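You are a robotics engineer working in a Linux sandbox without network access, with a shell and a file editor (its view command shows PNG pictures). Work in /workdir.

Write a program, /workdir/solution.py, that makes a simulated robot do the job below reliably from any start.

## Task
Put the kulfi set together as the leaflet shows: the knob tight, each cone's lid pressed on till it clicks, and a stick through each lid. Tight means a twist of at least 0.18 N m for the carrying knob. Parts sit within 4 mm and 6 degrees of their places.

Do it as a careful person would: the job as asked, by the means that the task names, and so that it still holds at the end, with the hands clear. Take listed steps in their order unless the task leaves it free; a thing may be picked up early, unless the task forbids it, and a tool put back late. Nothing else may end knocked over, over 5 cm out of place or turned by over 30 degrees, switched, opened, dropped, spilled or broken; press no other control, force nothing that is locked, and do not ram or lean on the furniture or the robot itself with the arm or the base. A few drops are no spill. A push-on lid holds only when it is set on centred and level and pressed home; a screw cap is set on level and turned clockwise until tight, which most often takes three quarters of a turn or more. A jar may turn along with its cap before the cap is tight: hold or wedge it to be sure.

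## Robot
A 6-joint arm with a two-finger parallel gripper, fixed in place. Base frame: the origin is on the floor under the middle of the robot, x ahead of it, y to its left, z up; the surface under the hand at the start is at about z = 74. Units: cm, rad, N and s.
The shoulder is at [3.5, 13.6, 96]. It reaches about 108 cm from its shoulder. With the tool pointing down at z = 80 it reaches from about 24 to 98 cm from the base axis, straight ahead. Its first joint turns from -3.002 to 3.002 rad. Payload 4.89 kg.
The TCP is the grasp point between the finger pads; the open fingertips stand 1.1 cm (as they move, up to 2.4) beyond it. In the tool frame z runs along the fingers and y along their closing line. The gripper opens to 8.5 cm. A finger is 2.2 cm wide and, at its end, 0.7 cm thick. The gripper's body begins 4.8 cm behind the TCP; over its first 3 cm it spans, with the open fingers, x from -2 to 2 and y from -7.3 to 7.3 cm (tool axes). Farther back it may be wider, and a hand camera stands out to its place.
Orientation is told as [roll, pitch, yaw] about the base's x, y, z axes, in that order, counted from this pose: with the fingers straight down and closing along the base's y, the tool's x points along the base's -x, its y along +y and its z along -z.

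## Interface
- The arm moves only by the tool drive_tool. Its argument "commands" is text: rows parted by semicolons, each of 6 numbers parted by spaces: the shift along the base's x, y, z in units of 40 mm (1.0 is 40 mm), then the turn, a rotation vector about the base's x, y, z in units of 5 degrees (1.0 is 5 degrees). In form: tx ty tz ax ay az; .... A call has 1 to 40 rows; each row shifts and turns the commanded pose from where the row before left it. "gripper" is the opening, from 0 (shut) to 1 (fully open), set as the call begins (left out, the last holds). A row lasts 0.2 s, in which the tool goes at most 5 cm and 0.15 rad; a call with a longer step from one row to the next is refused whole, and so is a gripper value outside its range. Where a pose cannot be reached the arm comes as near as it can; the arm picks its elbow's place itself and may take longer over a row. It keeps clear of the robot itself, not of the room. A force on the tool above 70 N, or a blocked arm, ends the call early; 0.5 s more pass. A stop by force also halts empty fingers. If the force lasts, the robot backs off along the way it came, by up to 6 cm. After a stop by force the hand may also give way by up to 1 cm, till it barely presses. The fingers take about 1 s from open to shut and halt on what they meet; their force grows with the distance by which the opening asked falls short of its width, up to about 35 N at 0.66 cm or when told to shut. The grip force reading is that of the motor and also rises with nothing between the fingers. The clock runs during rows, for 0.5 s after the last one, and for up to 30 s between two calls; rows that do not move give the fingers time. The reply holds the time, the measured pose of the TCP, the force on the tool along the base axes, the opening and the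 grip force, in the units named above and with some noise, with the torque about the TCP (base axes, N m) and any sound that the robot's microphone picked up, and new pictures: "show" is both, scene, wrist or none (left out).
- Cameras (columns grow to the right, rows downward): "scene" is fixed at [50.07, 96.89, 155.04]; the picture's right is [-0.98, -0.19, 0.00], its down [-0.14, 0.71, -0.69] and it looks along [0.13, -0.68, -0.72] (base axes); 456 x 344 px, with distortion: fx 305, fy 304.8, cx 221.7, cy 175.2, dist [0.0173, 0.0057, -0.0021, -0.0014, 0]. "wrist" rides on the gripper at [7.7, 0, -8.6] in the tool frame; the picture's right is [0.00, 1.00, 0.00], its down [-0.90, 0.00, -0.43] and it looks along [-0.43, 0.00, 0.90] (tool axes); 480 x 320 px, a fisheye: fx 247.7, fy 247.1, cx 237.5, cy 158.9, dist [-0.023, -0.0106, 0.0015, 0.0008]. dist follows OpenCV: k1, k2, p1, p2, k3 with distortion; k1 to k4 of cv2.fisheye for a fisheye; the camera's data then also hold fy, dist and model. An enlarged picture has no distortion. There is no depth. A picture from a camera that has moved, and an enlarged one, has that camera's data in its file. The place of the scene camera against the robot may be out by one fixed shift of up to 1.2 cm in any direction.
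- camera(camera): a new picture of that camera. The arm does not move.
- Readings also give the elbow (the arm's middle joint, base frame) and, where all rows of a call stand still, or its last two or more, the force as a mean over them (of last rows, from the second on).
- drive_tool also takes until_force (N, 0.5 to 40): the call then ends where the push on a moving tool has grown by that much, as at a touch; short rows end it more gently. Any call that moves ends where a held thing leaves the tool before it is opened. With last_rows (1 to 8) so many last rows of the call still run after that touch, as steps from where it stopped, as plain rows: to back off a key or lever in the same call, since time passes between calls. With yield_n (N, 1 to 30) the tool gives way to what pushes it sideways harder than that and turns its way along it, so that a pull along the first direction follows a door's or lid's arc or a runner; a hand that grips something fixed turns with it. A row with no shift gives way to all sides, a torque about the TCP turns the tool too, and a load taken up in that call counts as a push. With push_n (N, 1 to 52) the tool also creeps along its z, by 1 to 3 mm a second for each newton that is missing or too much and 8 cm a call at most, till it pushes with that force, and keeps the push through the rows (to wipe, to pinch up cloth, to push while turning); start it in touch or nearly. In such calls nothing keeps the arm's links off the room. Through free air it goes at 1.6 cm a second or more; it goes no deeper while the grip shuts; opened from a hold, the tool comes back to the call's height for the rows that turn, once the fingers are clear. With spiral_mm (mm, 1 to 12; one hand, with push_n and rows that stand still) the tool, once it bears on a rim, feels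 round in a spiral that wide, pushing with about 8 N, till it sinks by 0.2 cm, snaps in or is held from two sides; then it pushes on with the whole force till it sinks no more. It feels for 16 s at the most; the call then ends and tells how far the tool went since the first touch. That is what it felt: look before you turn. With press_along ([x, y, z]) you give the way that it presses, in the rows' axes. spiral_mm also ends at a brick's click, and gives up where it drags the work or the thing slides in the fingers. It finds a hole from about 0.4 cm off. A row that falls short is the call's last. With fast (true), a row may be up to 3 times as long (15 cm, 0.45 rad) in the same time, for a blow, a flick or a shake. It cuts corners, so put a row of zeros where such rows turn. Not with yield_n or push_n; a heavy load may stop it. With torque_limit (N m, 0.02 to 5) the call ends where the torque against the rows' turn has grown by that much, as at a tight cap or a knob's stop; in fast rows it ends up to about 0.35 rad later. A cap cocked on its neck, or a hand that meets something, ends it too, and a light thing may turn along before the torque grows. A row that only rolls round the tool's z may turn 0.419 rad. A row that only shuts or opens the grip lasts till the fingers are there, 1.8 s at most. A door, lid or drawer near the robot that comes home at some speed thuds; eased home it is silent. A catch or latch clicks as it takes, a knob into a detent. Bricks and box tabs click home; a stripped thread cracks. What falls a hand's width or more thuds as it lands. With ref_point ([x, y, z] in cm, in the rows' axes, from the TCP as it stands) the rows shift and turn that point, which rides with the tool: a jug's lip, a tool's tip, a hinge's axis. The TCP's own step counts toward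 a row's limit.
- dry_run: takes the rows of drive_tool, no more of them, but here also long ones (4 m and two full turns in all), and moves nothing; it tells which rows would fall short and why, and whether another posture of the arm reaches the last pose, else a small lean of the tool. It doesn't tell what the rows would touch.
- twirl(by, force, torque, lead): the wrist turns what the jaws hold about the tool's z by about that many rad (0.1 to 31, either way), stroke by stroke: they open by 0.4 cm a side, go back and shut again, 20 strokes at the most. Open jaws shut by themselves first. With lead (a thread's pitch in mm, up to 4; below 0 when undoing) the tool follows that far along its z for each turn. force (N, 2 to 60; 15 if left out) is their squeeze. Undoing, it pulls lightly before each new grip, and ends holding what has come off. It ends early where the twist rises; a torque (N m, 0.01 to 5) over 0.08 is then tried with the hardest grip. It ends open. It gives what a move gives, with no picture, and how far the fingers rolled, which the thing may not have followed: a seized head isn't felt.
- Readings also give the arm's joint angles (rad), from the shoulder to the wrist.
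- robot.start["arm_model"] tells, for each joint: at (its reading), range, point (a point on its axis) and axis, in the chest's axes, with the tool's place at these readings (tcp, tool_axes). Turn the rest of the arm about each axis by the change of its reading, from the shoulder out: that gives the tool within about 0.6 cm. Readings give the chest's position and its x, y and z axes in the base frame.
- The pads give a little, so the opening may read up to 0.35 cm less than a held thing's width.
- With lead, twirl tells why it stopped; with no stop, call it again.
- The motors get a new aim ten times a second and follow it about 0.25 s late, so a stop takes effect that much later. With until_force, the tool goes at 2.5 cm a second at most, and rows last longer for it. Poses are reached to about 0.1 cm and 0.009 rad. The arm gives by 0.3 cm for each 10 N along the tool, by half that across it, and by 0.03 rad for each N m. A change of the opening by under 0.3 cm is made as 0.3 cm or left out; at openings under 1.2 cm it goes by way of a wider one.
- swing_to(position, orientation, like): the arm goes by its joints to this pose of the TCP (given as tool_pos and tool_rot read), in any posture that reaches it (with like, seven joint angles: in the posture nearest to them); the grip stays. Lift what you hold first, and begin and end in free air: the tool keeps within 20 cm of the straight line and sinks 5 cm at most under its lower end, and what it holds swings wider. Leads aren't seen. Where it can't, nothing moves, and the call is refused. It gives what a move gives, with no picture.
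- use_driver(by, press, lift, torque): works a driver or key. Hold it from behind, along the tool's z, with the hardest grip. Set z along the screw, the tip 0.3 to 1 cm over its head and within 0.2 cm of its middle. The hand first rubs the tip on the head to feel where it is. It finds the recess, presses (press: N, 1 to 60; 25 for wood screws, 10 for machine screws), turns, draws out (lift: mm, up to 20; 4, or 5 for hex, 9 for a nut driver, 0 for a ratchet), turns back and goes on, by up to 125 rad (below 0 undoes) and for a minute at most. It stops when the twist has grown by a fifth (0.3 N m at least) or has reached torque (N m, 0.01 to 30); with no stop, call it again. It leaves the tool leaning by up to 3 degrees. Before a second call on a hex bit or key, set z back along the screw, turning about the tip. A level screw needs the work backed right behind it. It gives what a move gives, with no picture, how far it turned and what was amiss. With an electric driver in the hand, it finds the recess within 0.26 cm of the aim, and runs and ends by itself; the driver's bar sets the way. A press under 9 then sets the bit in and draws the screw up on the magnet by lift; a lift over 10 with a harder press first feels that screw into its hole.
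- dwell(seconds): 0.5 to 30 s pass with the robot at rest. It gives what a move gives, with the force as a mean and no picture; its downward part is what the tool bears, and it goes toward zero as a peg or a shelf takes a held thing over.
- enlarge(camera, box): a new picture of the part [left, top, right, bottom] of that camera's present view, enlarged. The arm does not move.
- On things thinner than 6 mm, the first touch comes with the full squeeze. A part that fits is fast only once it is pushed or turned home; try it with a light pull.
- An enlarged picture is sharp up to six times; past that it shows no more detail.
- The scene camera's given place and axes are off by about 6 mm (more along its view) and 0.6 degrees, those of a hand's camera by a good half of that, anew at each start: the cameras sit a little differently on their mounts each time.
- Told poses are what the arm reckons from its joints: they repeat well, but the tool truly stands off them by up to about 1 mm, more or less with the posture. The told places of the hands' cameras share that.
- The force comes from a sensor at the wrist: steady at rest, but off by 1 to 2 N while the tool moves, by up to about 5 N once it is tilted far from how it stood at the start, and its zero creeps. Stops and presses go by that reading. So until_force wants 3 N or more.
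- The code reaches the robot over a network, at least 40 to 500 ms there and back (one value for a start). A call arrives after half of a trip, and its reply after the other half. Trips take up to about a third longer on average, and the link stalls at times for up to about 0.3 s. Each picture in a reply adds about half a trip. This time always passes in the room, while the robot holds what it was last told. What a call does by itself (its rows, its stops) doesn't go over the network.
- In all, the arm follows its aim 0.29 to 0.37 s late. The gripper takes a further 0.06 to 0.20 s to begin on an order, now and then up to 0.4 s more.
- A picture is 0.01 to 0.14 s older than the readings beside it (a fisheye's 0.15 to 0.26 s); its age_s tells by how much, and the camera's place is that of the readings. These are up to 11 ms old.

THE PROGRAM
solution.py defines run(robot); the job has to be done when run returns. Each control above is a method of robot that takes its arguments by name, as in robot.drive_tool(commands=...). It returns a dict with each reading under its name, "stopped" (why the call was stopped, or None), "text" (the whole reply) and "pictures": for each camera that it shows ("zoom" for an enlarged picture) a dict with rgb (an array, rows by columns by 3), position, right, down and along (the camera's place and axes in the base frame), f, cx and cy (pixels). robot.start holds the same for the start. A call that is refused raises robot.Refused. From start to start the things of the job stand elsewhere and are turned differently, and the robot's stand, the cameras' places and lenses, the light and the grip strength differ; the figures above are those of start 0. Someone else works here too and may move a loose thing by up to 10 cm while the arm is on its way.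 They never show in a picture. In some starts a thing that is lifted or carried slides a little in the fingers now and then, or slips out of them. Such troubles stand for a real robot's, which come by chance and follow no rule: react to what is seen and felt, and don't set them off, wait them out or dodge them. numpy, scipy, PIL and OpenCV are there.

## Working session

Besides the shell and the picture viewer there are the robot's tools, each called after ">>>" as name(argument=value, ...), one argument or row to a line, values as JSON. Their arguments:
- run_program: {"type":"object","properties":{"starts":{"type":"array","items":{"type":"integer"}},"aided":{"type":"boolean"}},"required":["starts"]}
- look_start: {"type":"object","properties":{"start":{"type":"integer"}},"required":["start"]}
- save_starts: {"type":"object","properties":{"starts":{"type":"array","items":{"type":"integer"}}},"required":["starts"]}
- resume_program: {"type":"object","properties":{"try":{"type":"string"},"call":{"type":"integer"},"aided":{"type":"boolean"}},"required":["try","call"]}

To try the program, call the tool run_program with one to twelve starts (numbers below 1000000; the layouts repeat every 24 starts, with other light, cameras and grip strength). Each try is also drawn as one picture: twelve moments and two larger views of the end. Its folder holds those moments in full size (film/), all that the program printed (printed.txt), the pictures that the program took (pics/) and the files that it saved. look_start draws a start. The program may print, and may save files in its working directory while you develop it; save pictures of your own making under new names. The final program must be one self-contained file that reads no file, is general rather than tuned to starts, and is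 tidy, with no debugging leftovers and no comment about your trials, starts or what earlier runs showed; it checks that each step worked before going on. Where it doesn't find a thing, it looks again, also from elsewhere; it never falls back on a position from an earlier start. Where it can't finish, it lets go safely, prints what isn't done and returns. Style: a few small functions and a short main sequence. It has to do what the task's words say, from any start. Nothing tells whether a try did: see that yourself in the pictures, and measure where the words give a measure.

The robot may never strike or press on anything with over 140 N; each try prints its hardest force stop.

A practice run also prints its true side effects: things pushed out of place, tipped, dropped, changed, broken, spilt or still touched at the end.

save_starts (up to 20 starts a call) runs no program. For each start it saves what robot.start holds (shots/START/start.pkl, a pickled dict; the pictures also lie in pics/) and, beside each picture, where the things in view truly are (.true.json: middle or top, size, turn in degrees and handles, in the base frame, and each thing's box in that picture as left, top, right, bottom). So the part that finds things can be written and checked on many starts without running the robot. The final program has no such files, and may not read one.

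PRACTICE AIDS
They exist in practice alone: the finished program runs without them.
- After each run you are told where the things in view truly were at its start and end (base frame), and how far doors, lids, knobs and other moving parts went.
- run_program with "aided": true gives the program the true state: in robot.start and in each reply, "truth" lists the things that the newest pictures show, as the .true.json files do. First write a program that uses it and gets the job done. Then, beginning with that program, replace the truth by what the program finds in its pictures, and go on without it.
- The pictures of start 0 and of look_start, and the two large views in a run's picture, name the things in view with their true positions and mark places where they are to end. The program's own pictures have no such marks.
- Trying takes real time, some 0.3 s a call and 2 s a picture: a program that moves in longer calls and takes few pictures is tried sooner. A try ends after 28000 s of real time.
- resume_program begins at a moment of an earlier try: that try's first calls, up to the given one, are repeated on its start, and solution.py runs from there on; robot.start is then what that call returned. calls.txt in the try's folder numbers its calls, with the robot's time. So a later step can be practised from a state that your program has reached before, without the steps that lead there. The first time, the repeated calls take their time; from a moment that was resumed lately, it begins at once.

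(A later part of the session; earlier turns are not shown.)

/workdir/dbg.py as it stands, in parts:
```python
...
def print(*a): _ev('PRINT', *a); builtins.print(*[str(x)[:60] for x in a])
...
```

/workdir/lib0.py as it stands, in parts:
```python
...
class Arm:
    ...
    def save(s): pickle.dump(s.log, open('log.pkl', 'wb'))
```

>>> run_program(
  starts=[101,102,103,104,105,106,107,108,109,110,111,112],
)

```text
start 101: the program ran to its end; ended at 1709 s after 733 calls; force stops 0; side effects: none; picture: runs/044_start101/film.png
truly, at the start (base frame, cm): carrier base middle [66.7, 12.8, 79.1], turned -85.0 degrees; cone rack middle [53.9, 40.8, 77.9], turned 141.0 degrees; kulfi cone middle [41.3, -10.5, 78.1], turned -104.0 degrees; bamboo stick middle [76.8, 43.9, 81.5], turned -81.0 degrees; kulfi cone middle [50.9, 5.3, 78.1], turned -146.0 degrees; bamboo stick middle [77.5, 39.9, 81.5], turned -81.0 degrees; kulfi cone middle [77.6, -5.7, 78.1], turned -23.0 degrees; bamboo stick middle [78.1, 36.0, 81.5], turned -81.0 degrees; kulfi cone middle [81.2, -17.4, 78.1], turned 142.0 degrees; bamboo stick middle [80.5, 44.9, 81.5], turned -81.0 degrees; kulfi cone middle [85.2, 3.6, 78.1], turned -72.0 degrees; bamboo stick middle [81.2, 40.5, 81.5], turned -81.0 degrees; kulfi cone middle [89.2, -7.2, 78.1], turned -89.0 degrees; bamboo stick middle [81.8, 37.0, 81.5], turned -81.0 degrees; carrying knob middle [68.1, 57.1, 75.5], turned 62.0 degrees; cone lid middle [39.0, 3.2, 75.0], turned 139.0 degrees
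truly, at the end (base frame, cm): carrier base middle [66.7, 12.8, 79.1], turned -85.0 degrees; cone rack middle [66.7, 12.7, 78.9], turned 95.0 degrees; kulfi cone middle [71.1, 13.1, 79.1], turned -71.0 degrees; bamboo stick middle [71.6, 6.8, 82.4], turned -121.0 degrees; kulfi cone middle [62.3, 12.4, 79.1], turned -128.0 degrees; bamboo stick middle [62.3, 12.4, 82.4], turned -128.0 degrees; kulfi cone middle [71.7, 6.8, 79.1], turned -64.0 degrees; bamboo stick middle [71.1, 13.2, 82.4], turned -60.0 degrees; kulfi cone middle [70.6, 19.3, 79.1], turned -125.0 degrees; bamboo stick middle [61.8, 18.4, 82.4], turned -110.0 degrees; kulfi cone middle [62.8, 6.1, 79.1], turned -127.0 degrees; bamboo stick middle [62.8, 6.1, 82.4], turned -166.0 degrees; kulfi cone middle [61.8, 18.5, 79.1], turned -130.0 degrees; bamboo stick middle [70.5, 19.2, 82.4], turned -157.0 degrees; carrying knob middle [66.7, 12.8, 84.4], turned 15.0 degrees; cone lid middle [71.1, 13.1, 83.4], turned 168.0 degrees
rack: stopped in row 5: the held thing left the tool; the commanded pose is now the measured one
lid: stopped in row 15: the held thing left the tool; the commanded pose is now the measured one
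The kulfi set is put together.

start 102: the program ran to its end; ended at 1180 s after 532 calls; force stops 0; side effects: none; picture: runs/044_start102/film.png
truly, at the start (base frame, cm): carrier base middle [77.1, 17.7, 79.1], turned -88.0 degrees; cone rack middle [62.4, 48.0, 77.9], turned -30.0 degrees; kulfi cone middle [96.3, 27.8, 78.1], turned 176.0 degrees; bamboo stick middle [80.8, 39.9, 81.5], turned -58.0 degrees; kulfi cone middle [56.0, -3.2, 78.1], turned -25.0 degrees; bamboo stick middle [82.9, 36.5, 81.5], turned -58.0 degrees; kulfi cone middle [67.4, -25.8, 78.1], turned 43.0 degrees; bamboo stick middle [85.0, 33.1, 81.5], turned -58.0 degrees; kulfi cone middle [96.4, 4.8, 78.1], turned 82.0 degrees; bamboo stick middle [83.8, 42.2, 81.5], turned -58.0 degrees; kulfi cone middle [70.2, -8.7, 78.1], turned 120.0 degrees; bamboo stick middle [86.1, 38.5, 81.5], turned -58.0 degrees; kulfi cone middle [78.0, -7.8, 78.1], turned -172.0 degrees; bamboo stick middle [88.0, 35.5, 81.5], turned -58.0 degrees; carrying knob middle [94.5, 47.7, 75.5], turned 35.0 degrees; cone lid middle [59.5, 15.0, 75.0], turned -87.0 degrees
truly, at the end (base frame, cm): carrier base middle [77.1, 17.7, 79.1], turned -88.0 degrees; cone rack middle [77.1, 17.7, 78.9], turned -88.0 degrees; kulfi cone middle [72.6, 23.7, 79.1], turned 103.0 degrees; bamboo stick middle [81.6, 17.7, 82.4], turned -66.0 degrees; kulfi cone middle [81.6, 17.7, 79.1], turned -11.0 degrees; bamboo stick middle [72.8, 17.4, 82.4], turned -67.0 degrees; kulfi cone middle [81.8, 11.6, 79.1], turned 15.0 degrees; bamboo stick middle [81.8, 11.6, 82.4], turned -66.0 degrees; kulfi cone middle [73.0, 11.3, 79.1], turned 142.0 degrees; bamboo stick middle [81.3, 24.0, 82.4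], turned -19.0 degrees; kulfi cone middle [72.8, 17.5, 79.1], turned 136.0 degrees; bamboo stick middle [73.0, 11.3, 82.4], turned -21.0 degrees; kulfi cone middle [81.3, 24.0, 79.1], turned -97.0 degrees; bamboo stick middle [72.5, 23.7, 82.4], turned -68.0 degrees; carrying knob middle [77.1, 17.7, 84.4], turned 26.0 degrees; cone lid middle [72.8, 17.5, 83.4], turned -77.0 degrees
The kulfi set is put together.

start 103: the program ran to its end; ended at 1380 s after 573 calls; force stops 0; side effects: none; picture: runs/044_start103/film.png
truly, at the start (base frame, cm): carrier base middle [62.3, 24.3, 79.1], turned 9.0 degrees; cone rack middle [56.5, 47.4, 77.9], turned -92.0 degrees; kulfi cone middle [69.0, -20.4, 78.1], turned 124.0 degrees; bamboo stick middle [80.6, 51.6, 81.5], turned -77.0 degrees; kulfi cone middle [79.5, 21.3, 78.1], turned -11.0 degrees; bamboo stick middle [81.5, 47.7, 81.5], turned -77.0 degrees; kulfi cone middle [40.2, 4.1, 78.1], turned -145.0 degrees; bamboo stick middle [82.4, 43.8, 81.5], turned -77.0 degrees; kulfi cone middle [68.9, -0.6, 78.1], turned 97.0 degrees; bamboo stick middle [84.2, 52.9, 81.5], turned -77.0 degrees; kulfi cone middle [57.5, -8.8, 78.1], turned 123.0 degrees; bamboo stick middle [85.2, 48.6, 81.5], turned -77.0 degrees; kulfi cone middle [85.0, -13.9, 78.1], turned 29.0 degrees; bamboo stick middle [86.0, 45.1, 81.5], turned -77.0 degrees; carrying knob middle [70.1, 50.2, 75.5], turned 70.0 degrees; cone lid middle [52.4, 7.7, 75.0], turned 33.0 degrees
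truly, at the end (base frame, cm): carrier base middle [62.3, 24.3, 79.1], turned 9.0 degrees; cone rack middle [62.3, 24.2, 78.9], turned -171.0 degrees; kulfi cone middle [69.2, 20.8, 79.1], turned 162.0 degrees; bamboo stick middle [57.0, 18.9, 82.4], turned -103.0 degrees; kulfi cone middle [55.5, 27.5, 79.1], turned -2.0 degrees; bamboo stick middle [61.5, 28.5, 82.4], turned 58.0 degrees; kulfi cone middle [63.0, 19.8, 79.1], turned 163.0 degrees; bamboo stick middle [63.0, 19.9, 82.4], turned -111.0 degrees; kulfi cone middle [56.9, 18.9, 79.1], turned 122.0 degrees; bamboo stick middle [67.8, 29.5, 82.4], turned -104.0 degrees; kulfi cone middle [61.6, 28.5, 79.1], turned -122.0 degrees; bamboo stick middle [55.5, 27.5, 82.4], turned -147.0 degrees; kulfi cone middle [67.8, 29.5, 79.1], turned 145.0 degrees; bamboo stick middle [69.1, 20.7, 82.4], turned -128.0 degrees; carrying knob middle [62.3, 24.3, 84.4], turned 30.0 degrees; cone lid middle [61.6, 28.5, 83.4], turned 117.0 degrees
cone: stopped in row 11: the held thing left the tool; the commanded pose is now the measured one
The kulfi set is put together.

start 104: the program ran to its end; ended at 1227 s after 518 calls; force stops 0; side effects: none; picture: runs/044_start104/film.png
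truly, at the start (base frame, cm): carrier base middle [64.6, 13.8, 79.1], turned -81.0 degrees; cone rack middle [52.1, 47.5, 77.9], turned 162.0 degrees; kulfi cone middle [62.7, -7.2, 78.1], turned 159.0 degrees; bamboo stick middle [71.4, 46.2, 81.5], turned -93.0 degrees; kulfi cone middle [74.3, -7.5, 78.1], turned 86.0 degrees; bamboo stick middle [71.2, 42.2, 81.5], turned -93.0 degrees; kulfi cone middle [77.4, -23.3, 78.1], turned 95.0 degrees; bamboo stick middle [71.1, 38.2, 81.5], turned -93.0 degrees; kulfi cone middle [83.8, 28.2, 78.1], turned 1.0 degrees; bamboo stick middle [75.2, 46.4, 81.5], turned -93.0 degrees; kulfi cone middle [83.0, 18.7, 78.1], turned 152.0 degrees; bamboo stick middle [75.0, 42.0, 81.5], turned -93.0 degrees; kulfi cone middle [85.8, -25.1, 78.1], turned 164.0 degrees; bamboo stick middle [74.9, 38.4, 81.5], turned -93.0 degrees; carrying knob middle [85.6, 35.9, 75.5], turned -133.0 degrees; cone lid middle [82.9, 5.5, 75.0], turned -103.0 degrees
truly, at the end (base frame, cm): carrier base middle [64.6, 13.8, 79.1], turned -81.0 degrees; cone rack middle [64.5, 13.8, 78.9], turned 99.0 degrees; kulfi cone middle [68.8, 14.5, 79.1], turned 169.0 degrees; bamboo stick middle [67.9, 20.7, 82.4], turned -103.0 degrees; bamboo stick middle [60.2, 13.1, 82.4], turned -51.0 degrees; kulfi cone middle [69.9, 8.4, 79.1], turned 61.0 degrees; bamboo stick middle [68.9, 14.4, 82.4], turned -74.0 degrees; kulfi cone middle [61.2, 7.0, 79.1], turned -83.0 degrees; bamboo stick middle [59.2, 19.3, 82.4], turned -103.0 degrees; kulfi cone middle [67.9, 20.7, 79.1], turned -137.0 degrees; bamboo stick middle [61.2, 6.9, 82.4], turned -163.0 degrees; kulfi cone middle [59.2, 19.3, 79.1], turned 142.0 degrees; bamboo stick middle [69.9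, 8.4, 82.4], turned -164.0 degrees; carrying knob middle [64.6, 13.8, 84.4], turned 165.0 degrees; cone lid middle [59.2, 19.3, 83.4], turned -92.0 degrees; cone lid middle [60.2, 13.1, 83.4], turned 60.0 degrees
The kulfi set is put together.

start 105: the program ran to its end; ended at 6657 s after 2491 calls; force stops 0; side effects: none; picture: runs/044_start105/film.png
truly, at the start (base frame, cm): carrier base middle [81.9, 23.1, 79.1], turned 180.0 degrees; cone rack middle [52.7, 39.0, 77.9], turned 16.0 degrees; kulfi cone middle [64.4, 9.6, 78.1], turned -167.0 degrees; bamboo stick middle [85.6, 44.2, 81.5], turned -77.0 degrees; kulfi cone middle [55.7, 6.7, 78.1], turned -135.0 degrees; bamboo stick middle [86.5, 40.3, 81.5], turned -77.0 degrees; kulfi cone middle [81.9, -30.2, 78.1], turned 37.0 degrees; bamboo stick middle [87.4, 36.4, 81.5], turned -77.0 degrees; kulfi cone middle [63.2, -7.3, 78.1], turned 176.0 degrees; bamboo stick middle [89.2, 45.5, 81.5], turned -77.0 degrees; kulfi cone middle [74.1, 9.0, 78.1], turned -132.0 degrees; bamboo stick middle [90.2, 41.2, 81.5], turned -77.0 degrees; kulfi cone middle [95.9, -10.8, 78.1], turned -90.0 degrees; bamboo stick middle [91.0, 37.7, 81.5], turned -77.0 degrees; carrying knob middle [62.0, 60.3, 75.5], turned -77.0 degrees; cone lid middle [82.8, -5.9, 75.0], turned -32.0 degrees
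truly, at the end (base frame, cm): carrier base middle [73.8, 26.3, 79.1], turned 169.0 degrees; cone rack middle [73.8, 26.3, 78.9], turned -11.0 degrees; kulfi cone middle [80.8, 29.4, 79.1], turned -150.0 degrees; bamboo stick middle [67.0, 23.2, 82.4], turned 117.0 degrees; kulfi cone middle [74.7, 30.6, 79.1], turned -57.0 degrees; bamboo stick middle [72.9, 21.8, 82.4], turned 165.0 degrees; kulfi cone middle [79.2, 20.8, 79.1], turned 69.0 degrees; bamboo stick middle [74.7, 30.6, 82.4], turned -49.0 degrees; kulfi cone middle [73.0, 21.9, 79.1], turned -94.0 degrees; bamboo stick middle [79.2, 20.8, 82.4], turned -86.0 degrees; kulfi cone middle [68.7, 31.8, 79.1], turned -131.0 degrees; bamboo stick middle [68.7, 31.8, 82.4], turned -4.0 degrees; kulfi cone middle [67.0, 23.2, 79.1], turned -79.0 degrees; bamboo stick middle [80.9, 29.4, 82.4], turned -139.0 degrees; carrying knob middle [73.8, 26.3, 84.4], turned -110.0 degrees; cone lid middle [79.2, 20.8, 83.4], turned 4.0 degrees
rack: the pictures of the base do not agree
stick: stopped in row 5: the held thing left the tool; the commanded pose is now the measured one
stick: stopped in row 32: the held thing left the tool; the commanded pose is now the measured one
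stick: stopped in row 5: the held thing left the tool; the commanded pose is now the measured one
stick: the fingers did not close on it
stick: stopped in row 30: the held thing left the tool; the commanded pose is now the measured one
stick: none is in sight and in reach
stick: none is in sight and in reach
stick: it is not in the fingers
stick: it is not in the fingers
stick: it is not in the fingers
stick: it is not in the fingers
stick: stopped in row 19: the held thing left the tool; the commanded pose is now the measured one
The kulfi set is put together.

start 106: the program ran to its end; ended at 1925 s after 754 calls; force stops 0; side effects: none; picture: runs/044_start106/film.png
truly, at the start (base frame, cm): carrier base middle [68.3, 23.5, 79.1], turned -82.0 degrees; cone rack middle [65.2, 49.5, 77.9], turned -69.0 degrees; kulfi cone middle [84.8, 33.0, 78.1], turned -117.0 degrees; bamboo stick middle [81.3, 50.3, 81.5], turned -97.0 degrees; kulfi cone middle [51.5, 0.1, 78.1], turned -128.0 degrees; bamboo stick middle [80.9, 46.3, 81.5], turned -97.0 degrees; kulfi cone middle [92.2, 12.3, 78.1], turned 14.0 degrees; bamboo stick middle [80.4, 42.3, 81.5], turned -97.0 degrees; kulfi cone middle [94.6, 33.4, 78.1], turned 60.0 degrees; bamboo stick middle [85.2, 50.3, 81.5], turned -97.0 degrees; kulfi cone middle [87.3, -4.8, 78.1], turned -58.0 degrees; bamboo stick middle [84.6, 45.9, 81.5], turned -97.0 degrees; kulfi cone middle [93.8, 5.0, 78.1], turned 30.0 degrees; bamboo stick middle [84.2, 42.3, 81.5], turned -97.0 degrees; carrying knob middle [93.2, 52.3, 75.5], turned 91.0 degrees; cone lid middle [68.9, 2.1, 75.0], turned 18.0 degrees
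truly, at the end (base frame, cm): carrier base middle [68.3, 23.5, 79.1], turned -82.0 degrees; cone rack middle [68.3, 23.6, 78.9], turned -82.0 degrees; kulfi cone middle [73.5, 18.1, 79.1], turned 172.0 degrees; bamboo stick middle [71.9, 30.3, 82.4], turned -104.0 degrees; kulfi cone middle [72.7, 24.2, 79.1], turned -104.0 degrees; bamboo stick middle [64.0, 22.9, 82.4], turned -104.0 degrees; kulfi cone middle [71.8, 30.3, 79.1], turned 113.0 degrees; bamboo stick middle [72.7, 24.2, 82.4], turned -125.0 degrees; kulfi cone middle [63.1, 29.1, 79.1], turned -6.0 degrees; bamboo stick middle [63.0, 29.1, 82.4], turned -108.0 degrees; kulfi cone middle [64.0, 22.9, 79.1], turned -32.0 degrees; bamboo stick middle [64.8, 16.8, 82.4], turned -129.0 degrees; kulfi cone middle [64.8, 16.8, 79.1], turned 110.0 degrees; bamboo stick middle [73.6, 18.1, 82.4], turned -149.0 degrees; carrying knob middle [68.3, 23.5, 84.4], turned 14.0 degrees; cone lid middle [73.5, 18.1, 83.4], turned 29.0 degrees
knob: stopped in row 5: the held thing left the tool; the commanded pose is now the measured one
lid: stopped in row 5: the held thing left the tool; the commanded pose is now the measured one
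lid: stopped in row 9: the held thing left the tool; the commanded pose is now the measured one
The kulfi set is put together.

start 107: the program ran to its end; ended at 1613 s after 657 calls; force stops 0; side effects: none; picture: runs/044_start107/film.png
truly, at the start (base frame, cm): carrier base middle [60.9, 17.9, 79.1], turned 40.0 degrees; cone rack middle [56.9, 44.2, 77.9], turned -22.0 degrees; kulfi cone middle [63.1, -24.1, 78.1], turned -25.0 degrees; bamboo stick middle [80.9, 41.7, 81.5], turned -79.0 degrees; kulfi cone middle [86.2, -0.7, 78.1], turned 81.0 degrees; bamboo stick middle [81.6, 37.8, 81.5], turned -79.0 degrees; kulfi cone middle [57.7, -5.7, 78.1], turned 12.0 degrees; bamboo stick middle [82.4, 33.9, 81.5], turned -79.0 degrees; kulfi cone middle [80.1, 14.7, 78.1], turned -80.0 degrees; bamboo stick middle [84.5, 42.8, 81.5], turned -79.0 degrees; kulfi cone middle [70.7, 0.1, 78.1], turned 16.0 degrees; bamboo stick middle [85.3, 38.5, 81.5], turned -79.0 degrees; kulfi cone middle [74.8, -28.1, 78.1], turned -68.0 degrees; bamboo stick middle [86.0, 35.0, 81.5], turned -79.0 degrees; carrying knob middle [87.2, 51.6, 75.5], turned -127.0 degrees; cone lid middle [74.5, -14.7, 75.0], turned 85.0 degrees
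truly, at the end (base frame, cm): carrier base middle [60.9, 17.9, 79.1], turned 40.0 degrees; cone rack middle [60.9, 17.9, 78.9], turned 41.0 degrees; kulfi cone middle [58.1, 21.3, 79.1], turned -31.0 degrees; bamboo stick middle [59.1, 10.5, 82.4], turned -115.0 degrees; kulfi cone middle [62.8, 25.4, 79.1], turned 122.0 degrees; bamboo stick middle [58.1, 21.2, 82.4], turned -147.0 degrees; kulfi cone middle [63.8, 14.5, 79.1], turned 4.0 degrees; bamboo stick middle [63.8, 14.4, 82.4], turned 121.0 degrees; kulfi cone middle [53.4, 17.2, 79.1], turned -69.0 degrees; bamboo stick middle [62.7, 25.4, 82.4], turned 33.0 degrees; kulfi cone middle [59.1, 10.6, 79.1], turned 56.0 degrees; bamboo stick middle [53.4, 17.2, 82.4], turned -128.0 degrees; kulfi cone middle [68.5, 18.6, 79.1], turned -26.0 degrees; bamboo stick middle [68.4, 18.6, 82.4], turned -144.0 degrees; carrying knob middle [60.9, 17.9, 84.4], turned -170.0 degrees; cone lid middle [68.5, 18.6, 83.4], turned 126.0 degrees
stick: stopped in row 24: the held thing left the tool; the commanded pose is now the measured one
stick: stopped in row 12: the held thing left the tool; the commanded pose is now the measured one
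The kulfi set is put together.

start 108: the program ran to its end; ended at 1174 s after 512 calls; force stops 0; side effects: none; picture: runs/044_start108/film.png
truly, at the start (base frame, cm): carrier base middle [60.9, 18.5, 79.1], turned -86.0 degrees; cone rack middle [61.7, 55.6, 77.9], turned -140.0 degrees; kulfi cone middle [75.5, 16.7, 78.1], turned -160.0 degrees; bamboo stick middle [78.8, 37.5, 81.5], turned -112.0 degrees; kulfi cone middle [84.2, 20.1, 78.1], turned 47.0 degrees; bamboo stick middle [77.2, 33.8, 81.5], turned -112.0 degrees; kulfi cone middle [94.0, -11.6, 78.1], turned -87.0 degrees; bamboo stick middle [75.7, 30.1, 81.5], turned -112.0 degrees; kulfi cone middle [83.5, 9.0, 78.1], turned 3.0 degrees; bamboo stick middle [82.4, 36.5, 81.5], turned -112.0 degrees; kulfi cone middle [67.5, -13.5, 78.1], turned -174.0 degrees; bamboo stick middle [80.8, 32.4, 81.5], turned -112.0 degrees; kulfi cone middle [79.5, -15.2, 78.1], turned 15.0 degrees; bamboo stick middle [79.4, 29.1, 81.5], turned -112.0 degrees; carrying knob middle [43.5, 16.3, 75.5], turned -137.0 degrees; cone lid middle [81.5, -5.6, 75.0], turned 55.0 degrees
truly, at the end (base frame, cm): carrier base middle [60.8, 18.5, 79.1], turned -86.0 degrees; cone rack middle [60.9, 18.5, 78.9], turned -86.0 degrees; kulfi cone middle [56.5, 18.3, 79.1], turned -160.0 degrees; bamboo stick middle [56.9, 12.1, 82.4], turned -112.0 degrees; bamboo stick middle [65.8, 12.7, 82.4], turned -41.0 degrees; kulfi cone middle [56.2, 24.4, 79.1], turned 5.0 degrees; bamboo stick middle [65.4, 18.9, 82.4], turned -17.0 degrees; kulfi cone middle [64.9, 25.1, 79.1], turned 65.0 degrees; bamboo stick middle [56.2, 24.4, 82.4], turned -114.0 degrees; kulfi cone middle [65.3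, 18.9, 79.1], turned -137.0 degrees; bamboo stick middle [65.0, 25.1, 82.4], turned -138.0 degrees; kulfi cone middle [65.7, 12.6, 79.1], turned -15.0 degrees; bamboo stick middle [56.6, 18.3, 82.4], turned -109.0 degrees; carrying knob middle [60.8, 18.5, 84.4], turned -149.0 degrees; cone lid middle [56.2, 24.4, 83.4], turned 87.0 degrees; cone lid middle [65.3, 18.9, 83.4], turned 41.0 degrees
The kulfi set is put together.

start 109: the program ran to its end; ended at 2128 s after 793 calls; force stops 0; side effects: none; picture: runs/044_start109/film.png
truly, at the start (base frame, cm): carrier base middle [55.0, 20.7, 79.1], turned -152.0 degrees; cone rack middle [45.1, 49.5, 77.9], turned 162.0 degrees; kulfi cone middle [82.6, 0.4, 78.1], turned -48.0 degrees; bamboo stick middle [72.4, 49.9, 81.5], turned -91.0 degrees; kulfi cone middle [75.7, -9.0, 78.1], turned 46.0 degrees; bamboo stick middle [72.3, 45.9, 81.5], turned -91.0 degrees; kulfi cone middle [83.4, -10.1, 78.1], turned -109.0 degrees; bamboo stick middle [72.2, 41.9, 81.5], turned -91.0 degrees; kulfi cone middle [34.5, 12.1, 78.1], turned 18.0 degrees; bamboo stick middle [76.3, 50.3, 81.5], turned -91.0 degrees; kulfi cone middle [69.1, -28.4, 78.1], turned -147.0 degrees; bamboo stick middle [76.1, 45.8, 81.5], turned -91.0 degrees; kulfi cone middle [72.2, 13.4, 78.1], turned -14.0 degrees; bamboo stick middle [76.0, 42.3, 81.5], turned -91.0 degrees; carrying knob middle [76.0, 59.4, 75.5], turned 101.0 degrees; cone lid middle [78.6, 21.8, 75.0], turned 42.0 degrees
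truly, at the end (base frame, cm): carrier base middle [55.0, 20.7, 79.1], turned -152.0 degrees; cone rack middle [55.0, 20.8, 78.9], turned -151.0 degrees; kulfi cone middle [47.5, 21.8, 79.1], turned -31.0 degrees; bamboo stick middle [62.6, 20.0, 82.4], turned -100.0 degrees; kulfi cone middle [62.6, 19.9, 79.1], turned 73.0 degrees; kulfi cone middle [58.5, 27.7, 79.1], turned -84.0 degrees; bamboo stick middle [57.1, 16.9, 82.4], turned -24.0 degrees; bamboo stick middle [58.4, 27.6, 82.4], turned -102.0 degrees; kulfi cone middle [51.7, 14.1, 79.1], turned -103.0 degrees; bamboo stick middle [47.5, 21.8, 82.4], turned -144.0 degrees; kulfi cone middle [53.0, 24.7, 79.1], turned -63.0 degrees; bamboo stick middle [51.7, 14.0, 82.4], turned -158.0 degrees; carrying knob middle [55.0, 20.7, 84.4], turned 68.0 degrees; cone lid middle [47.5, 21.8, 83.4], turned 52.0 degrees; cone lid middle [51.7, 14.1, 83.4], turned 102.0 degrees; cone lid middle [62.6, 19.9, 83.4], turned -173.0 degrees
knob: stopped in row 10: the held thing left the tool; the commanded pose is now the measured one
knob: stopped in row 8: the held thing left the tool; the commanded pose is now the measured one
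knob: the knob is not where it was expected
stick: stopped in row 11: the held thing left the tool; the commanded pose is now the measured one
The kulfi set is put together.

start 110: the program ran to its end; ended at 1311 s after 566 calls; force stops 0; side effects: none; picture: runs/044_start110/film.png
truly, at the start (base frame, cm): carrier base middle [62.9, 23.7, 79.1], turned 158.0 degrees; cone rack middle [50.0, 51.7, 77.9], turned -145.0 degrees; kulfi cone middle [39.6, 8.7, 78.1], turned -81.0 degrees; bamboo stick middle [75.8, 49.5, 81.5], turned -87.0 degrees; kulfi cone middle [58.7, -13.4, 78.1], turned 18.0 degrees; bamboo stick middle [76.0, 45.5, 81.5], turned -87.0 degrees; kulfi cone middle [67.6, -25.5, 78.1], turned 95.0 degrees; bamboo stick middle [76.3, 41.5, 81.5], turned -87.0 degrees; kulfi cone middle [70.5, -10.3, 78.1], turned -6.0 degrees; bamboo stick middle [79.6, 50.1, 81.5], turned -87.0 degrees; kulfi cone middle [80.2, 25.3, 78.1], turned 106.0 degrees; bamboo stick middle [79.8, 45.7, 81.5], turned -87.0 degrees; kulfi cone middle [56.3, -24.6, 78.1], turned 14.0 degrees; bamboo stick middle [80.1, 42.1, 81.5], turned -87.0 degrees; carrying knob middle [77.4, 61.2, 75.5], turned 165.0 degrees; cone lid middle [49.0, -0.2, 75.0], turned -133.0 degrees
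truly, at the end (base frame, cm): carrier base middle [62.9, 23.7, 79.1], turned 158.0 degrees; cone rack middle [62.9, 23.7, 78.9], turned 158.0 degrees; kulfi cone middle [64.6, 27.9, 79.1], turned -17.0 degrees; bamboo stick middle [58.8, 30.2, 82.4], turned -91.0 degrees; kulfi cone middle [61.2, 19.7, 79.1], turned 98.0 degrees; bamboo stick middle [61.2, 19.7, 82.4], turned -15.0 degrees; kulfi cone middle [67.0, 17.3, 79.1], turned 120.0 degrees; bamboo stick middle [64.6, 27.9, 82.4], turned -61.0 degrees; kulfi cone middle [58.8, 30.2, 79.1], turned 2.0 degrees; bamboo stick middle [55.5, 21.9, 82.4], turned -105.0 degrees; kulfi cone middle [55.5, 22.0, 79.1], turned 100.0 degrees; bamboo stick middle [67.1, 17.3, 82.4], turned -127.0 degrees; kulfi cone middle [70.3, 25.5, 79.1], turned 61.0 degrees; bamboo stick middle [70.4, 25.5, 82.4], turned -148.0 degrees; carrying knob middle [62.9, 23.7, 84.4], turned 124.0 degrees; cone lid middle [70.3, 25.5, 83.4], turned -95.0 degrees
knob: the knob is not where it was expected
The kulfi set is put together.

start 111: the program ran to its end; ended at 1425 s after 552 calls; force stops 0; side effects: none; picture: runs/044_start111/film.png
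truly, at the start (base frame, cm): carrier base middle [54.1, 18.4, 79.1], turned 88.0 degrees; cone rack middle [56.5, 42.8, 77.9], turned 165.0 degrees; kulfi cone middle [69.4, 16.8, 78.1], turned 174.0 degrees; bamboo stick middle [72.2, 38.1, 81.5], turned -71.0 degrees; kulfi cone middle [70.4, 6.8, 78.1], turned 77.0 degrees; bamboo stick middle [73.5, 34.3, 81.5], turned -71.0 degrees; kulfi cone middle [43.5, -21.8, 78.1], turned 110.0 degrees; bamboo stick middle [74.8, 30.5, 81.5], turned -71.0 degrees; kulfi cone middle [71.5, -5.5, 78.1], turned 151.0 degrees; bamboo stick middle [75.6, 39.7, 81.5], turned -71.0 degrees; kulfi cone middle [55.9, -8.0, 78.1], turned 74.0 degrees; bamboo stick middle [77.1, 35.5, 81.5], turned -71.0 degrees; kulfi cone middle [80.0, -0.8, 78.1], turned -72.0 degrees; bamboo stick middle [78.2, 32.1, 81.5], turned -71.0 degrees; carrying knob middle [74.1, 47.8, 75.5], turned 121.0 degrees; cone lid middle [46.1, -3.7, 75.0], turned -129.0 degrees
truly, at the end (base frame, cm): carrier base middle [54.1, 18.4, 79.1], turned 88.0 degrees; cone rack middle [54.1, 18.4, 78.9], turned 87.0 degrees; kulfi cone middle [58.3, 12.0, 79.1], turned 110.0 degrees; bamboo stick middle [58.4, 11.9, 82.4], turned -93.0 degrees; kulfi cone middle [49.5, 12.4, 79.1], turned 147.0 degrees; bamboo stick middle [49.7, 18.7, 82.4], turned -57.0 degrees; kulfi cone middle [58.5, 18.2, 79.1], turned 168.0 degrees; bamboo stick middle [58.5, 18.2, 82.4], turned -124.0 degrees; kulfi cone middle [58.8, 24.5, 79.1], turned -116.0 degrees; bamboo stick middle [50.1, 24.8, 82.4], turned -77.0 degrees; kulfi cone middle [49.7, 18.7, 79.1], turned 116.0 degrees; bamboo stick middle [49.5, 12.4, 82.4], turned -27.0 degrees; kulfi cone middle [50.0,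 24.8, 79.1], turned 16.0 degrees; bamboo stick middle [58.9, 24.5, 82.4], turned -12.0 degrees; carrying knob middle [54.1, 18.4, 84.4], turned 79.0 degrees; cone lid middle [58.5, 18.2, 83.4], turned -99.0 degrees
cone: the cone is not where it was expected
The kulfi set is put together.

start 112: the program ran to its end; ended at 1406 s after 588 calls; force stops 0; side effects: none; picture: runs/044_start112/film.png
truly, at the start (base frame, cm): carrier base middle [67.5, 20.1, 79.1], turned -94.0 degrees; cone rack middle [53.6, 49.1, 77.9], turned -54.0 degrees; kulfi cone middle [75.0, 1.8, 78.1], turned -98.0 degrees; bamboo stick middle [76.1, 56.8, 81.5], turned -92.0 degrees; kulfi cone middle [83.9, 2.1, 78.1], turned -12.0 degrees; bamboo stick middle [75.9, 52.8, 81.5], turned -92.0 degrees; kulfi cone middle [59.4, 2.8, 78.1], turned -176.0 degrees; bamboo stick middle [75.8, 48.8, 81.5], turned -92.0 degrees; kulfi cone middle [76.9, 38.4, 78.1], turned 78.0 degrees; bamboo stick middle [79.9, 57.1, 81.5], turned -92.0 degrees; kulfi cone middle [56.0, -7.5, 78.1], turned -2.0 degrees; bamboo stick middle [79.7, 52.7, 81.5], turned -92.0 degrees; kulfi cone middle [81.9, 12.3, 78.1], turned 170.0 degrees; bamboo stick middle [79.6, 49.1, 81.5], turned -92.0 degrees; carrying knob middle [61.2, 66.1, 75.5], turned 56.0 degrees; cone lid middle [40.8, -4.8, 75.0], turned -24.0 degrees
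truly, at the end (base frame, cm): carrier base middle [67.5, 20.1, 79.1], turned -94.0 degrees; cone rack middle [67.5, 20.1, 78.9], turned -94.0 degrees; kulfi cone middle [71.4, 13.6, 79.1], turned -144.0 degrees; bamboo stick middle [62.7, 14.1, 82.4], turned -111.0 degrees; kulfi cone middle [62.7, 14.1, 79.1], turned 47.0 degrees; bamboo stick middle [63.2, 20.3, 82.4], turned -102.0 degrees; kulfi cone middle [63.2, 20.3, 79.1], turned -153.0 degrees; bamboo stick middle [71.9, 19.8, 82.4], turned -125.0 degrees; kulfi cone middle [63.5, 26.6, 79.1], turned 135.0 degrees; bamboo stick middle [63.5, 26.5, 82.4], turned -104.0 degrees; kulfi cone middle [71.9, 19.8, 79.1], turned 36.0 degrees; bamboo stick middle [72.4, 25.9, 82.4], turned -126.0 degrees; kulfi cone middle [72.4, 26.0, 79.1], turned -136.0 degrees; bamboo stick middle [71.4, 13.6, 82.4], turned -162.0 degrees; carrying knob middle [67.5, 20.1, 84.4], turned 7.0 degrees; cone lid middle [71.9, 19.8, 83.4], turned 31.0 degrees
knob: the knob is not where it was expected
The kulfi set is put together.
```

```bash
cd /workdir; cat runs/044_start105/printed.txt; ls runs/044_start105 runs/044_start105/film; ls runs/044_start105/pics | wc -l; python3 - <<'E'
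from PIL import Image
import glob
ims=[]
for s in range(101,113):
    m=Image.open(f'/workdir/runs/044_start{s}/film.png'); ims.append(m)
print(ims[0].size)
E
```

```text
rack: the pictures of the base do not agree
stick: stopped in row 5: the held thing left the tool; the commanded pose is now the measured one
stick: stopped in row 32: the held thing left the tool; the commanded pose is now the measured one
stick: stopped in row 5: the held thing left the tool; the commanded pose is now the measured one
stick: the fingers did not close on it
stick: stopped in row 30: the held thing left the tool; the commanded pose is now the measured one
stick: none is in sight and in reach
stick: none is in sight and in reach
stick: it is not in the fingers
stick: it is not in the fingers
stick: it is not in the fingers
stick: it is not in the fingers
stick: stopped in row 19: the held thing left the tool; the commanded pose is now the measured one
The kulfi set is put together.
runs/044_start105:
calls.txt
film
film.png
pics
printed.txt
solution.py

runs/044_start105/film:
00_0s.png
01_84s.png
02_192s.png
03_703s.png
04_1189s.png
05_1632s.png
06_2245s.png
07_3067s.png
08_3989s.png
09_4906s.png
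10_5731s.png
11_6657s.png
1908
(1280, 1000)
```

View /workdir/runs/044_start105/film.png

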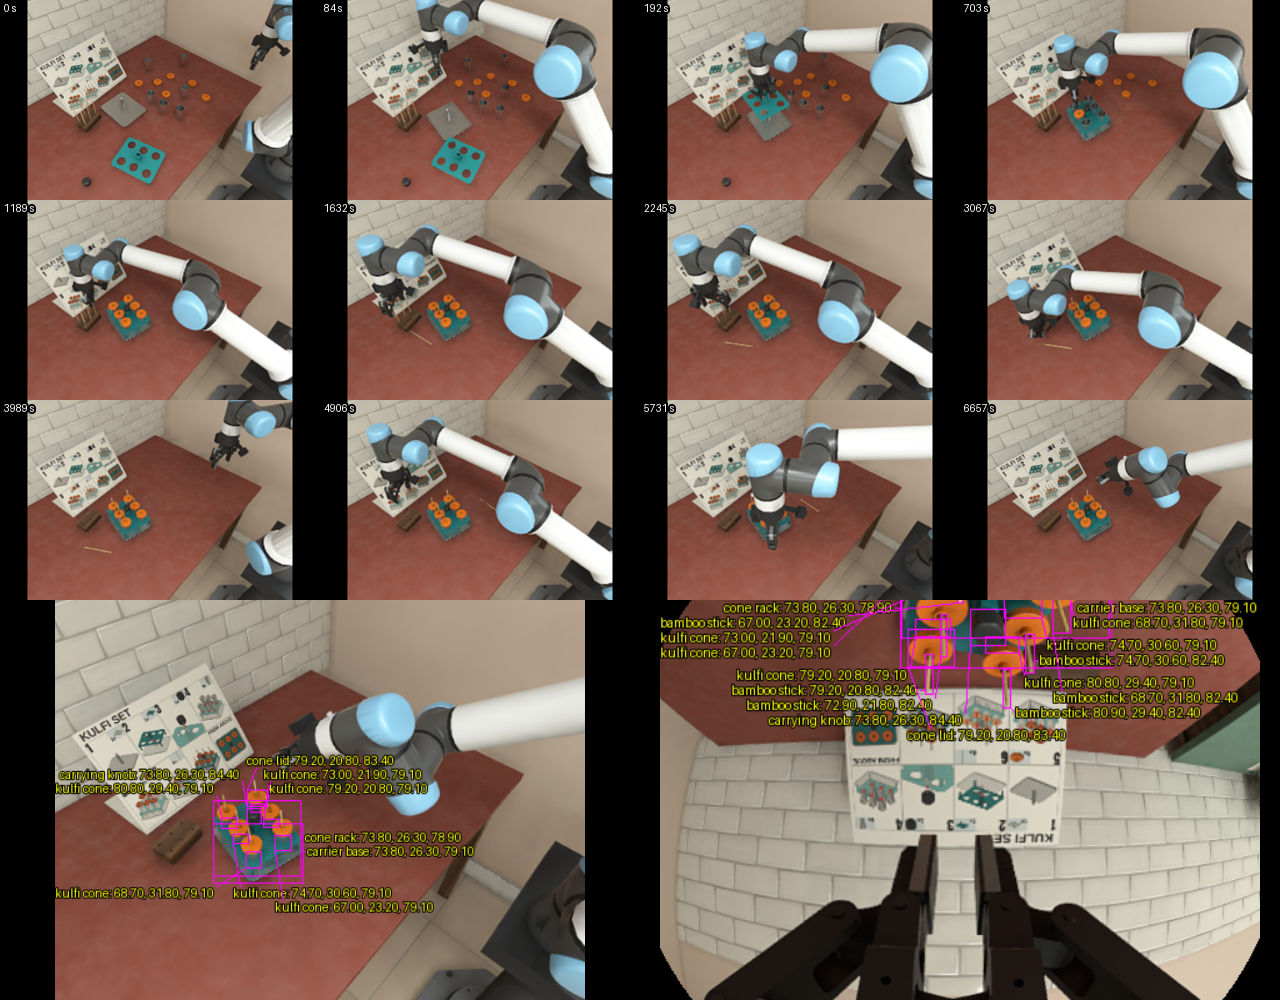

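```bash
cd /workdir && python3 - <<'E'
from PIL import Image, ImageDraw
import glob
o=Image.new('RGB',(4*480,3*360))
for i,s in enumerate(range(101,113)):
    f=sorted(glob.glob(f'/workdir/runs/044_start{s}/film/*'))[-1]; m=Image.open(f).convert('RGB')
    import numpy as np
    a=np.array(m).astype(int); mask=(a[...,0]>190)&(a[...,1]>70)&(a[...,1]<150)&(a[...,2]<60); y,x=np.nonzero(mask); cx,cy=int(np.median(x)),int(np.median(y))
    c=m.crop((cx-110,cy-80,cx+110,cy+85)).resize((480,360),Image.LANCZOS); ImageDraw.Draw(c).text((4,4),str(s),fill='white'); o.paste(c,((i%4)*480,(i//4)*360))
o.save('/workdir/v/a.png')
E
ls runs/044_start105/pics | sed -n '1,6p;700,706p'; cat runs/044_start105/pics/$(ls runs/044_start105/pics | grep json | sed -n 3p); awk '$4=="camera"{printf "%s(%d) ",$1,$2}' runs/044_start105/calls.txt | tr ' ' '\n' | awk 'NR%10==1' | tr '\n' ' '
```

```text
000_scene.json
000_scene.png
000_wrist.json
000_wrist.png
007_wrist.json
007_wrist.png
1742_zoom.png
1744_zoom.json
1744_zoom.png
1746_zoom.json
1746_zoom.png
1748_zoom.json
1748_zoom.png
{"position": [32.54, -9.66, 116.66], "right": [0.3455, 0.9384, -0.0011], "down": [0.8467, -0.3112, 0.4317], "along": [0.4048, -0.1501, -0.9021], "f": 247.7, "cx": 237.5, "cy": 158.9, "fy": 247.1, "dist": [-0.023, -0.0106, 0.0015, 0.0008], "model": "fisheye", "age_s": 0.202}6(10) 42(94) 431(1088) 505(1276) 598(1529) 652(1680) 718(1852) 780(2024) 834(2173) 896(2345) 994(2600) 1107(2925) 1169(3097) 1231(3269) 1319(3501) 1383(3670) 1437(3820) 1499(3992) 1561(4164) 1631(4348) 1687(4492) 1748(4659) 1809(4826) 1870(4993) 1923(5138) 1971(5260) 2032(5426) 2085(5571) 2138(5715) 2191(5860) 2239(5981) 2292(6126) 2363(6317) 2421(6464) 
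numpy/_core/fromnumeric.py:3860: RuntimeWarning: Mean of empty slice.
  return _methods._mean(a, axis=axis, dtype=dtype,
numpy/_core/_methods.py:144: RuntimeWarning: invalid value encountered in scalar divide
  ret = ret.dtype.type(ret / rcount)
Traceback (most recent call last):
  File "<stdin>", line 7, in <module>
ValueError: cannot convert float NaN to integer
```

View /workdir/v/a.png

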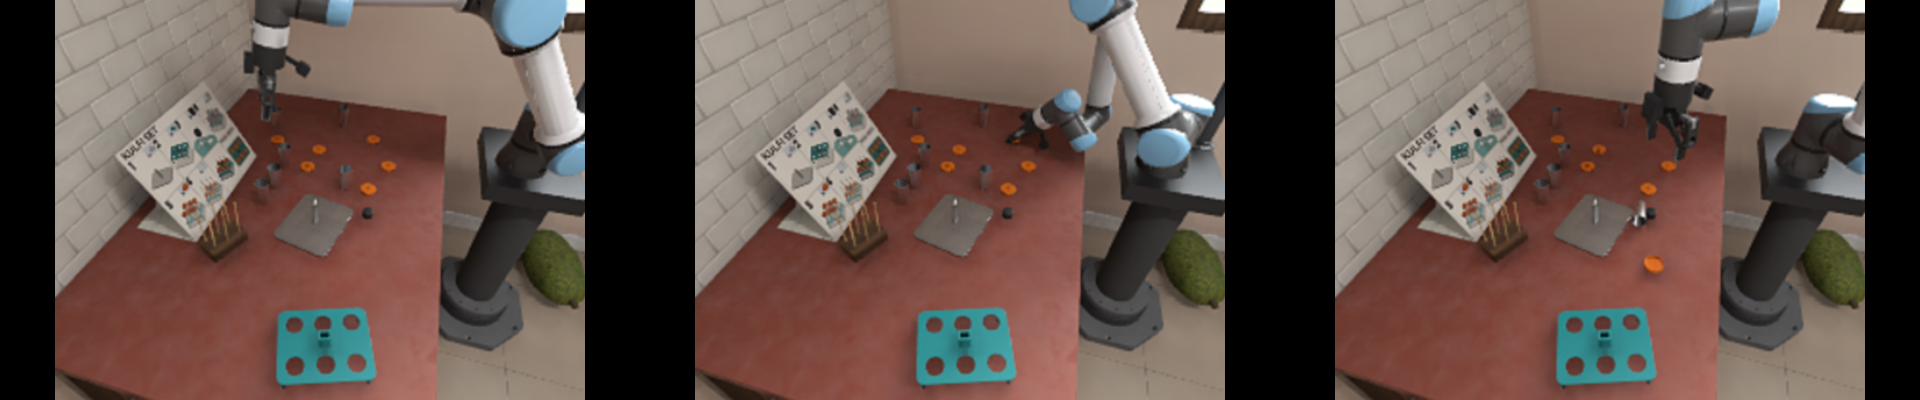

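```bash
cd /workdir && cat > ends.py <<'E'
import sys,glob,numpy as np
from PIL import Image, ImageDraw
D=sorted(glob.glob(f'/workdir/runs/{sys.argv[1]}_start*'))
o=Image.new('RGB',(4*480,3*360))
for i,d in enumerate(D):
    m=Image.open(sorted(glob.glob(d+'/film/*'))[-1]).convert('RGB'); a=np.array(m).astype(float)+5
    mask=(a[...,1]>1.5*a[...,0])&(a[...,2]>1.4*a[...,0])&(a[...,1]>50)
    from scipy import ndimage
    s=ndimage.gaussian_filter(mask*1.0,14); cy,cx=np.unravel_index(s.argmax(),s.shape)
    c=m.crop((cx-90,cy-85,cx+90,cy+50)).resize((480,360),Image.LANCZOS); ImageDraw.Draw(c).text((4,4),d.split('start')[1],fill='white'); o.paste(c,((i%4)*480,(i//4)*360))
o.save('/workdir/v/a.png')
E
python3 ends.py 044
```

```text
(no output)
```

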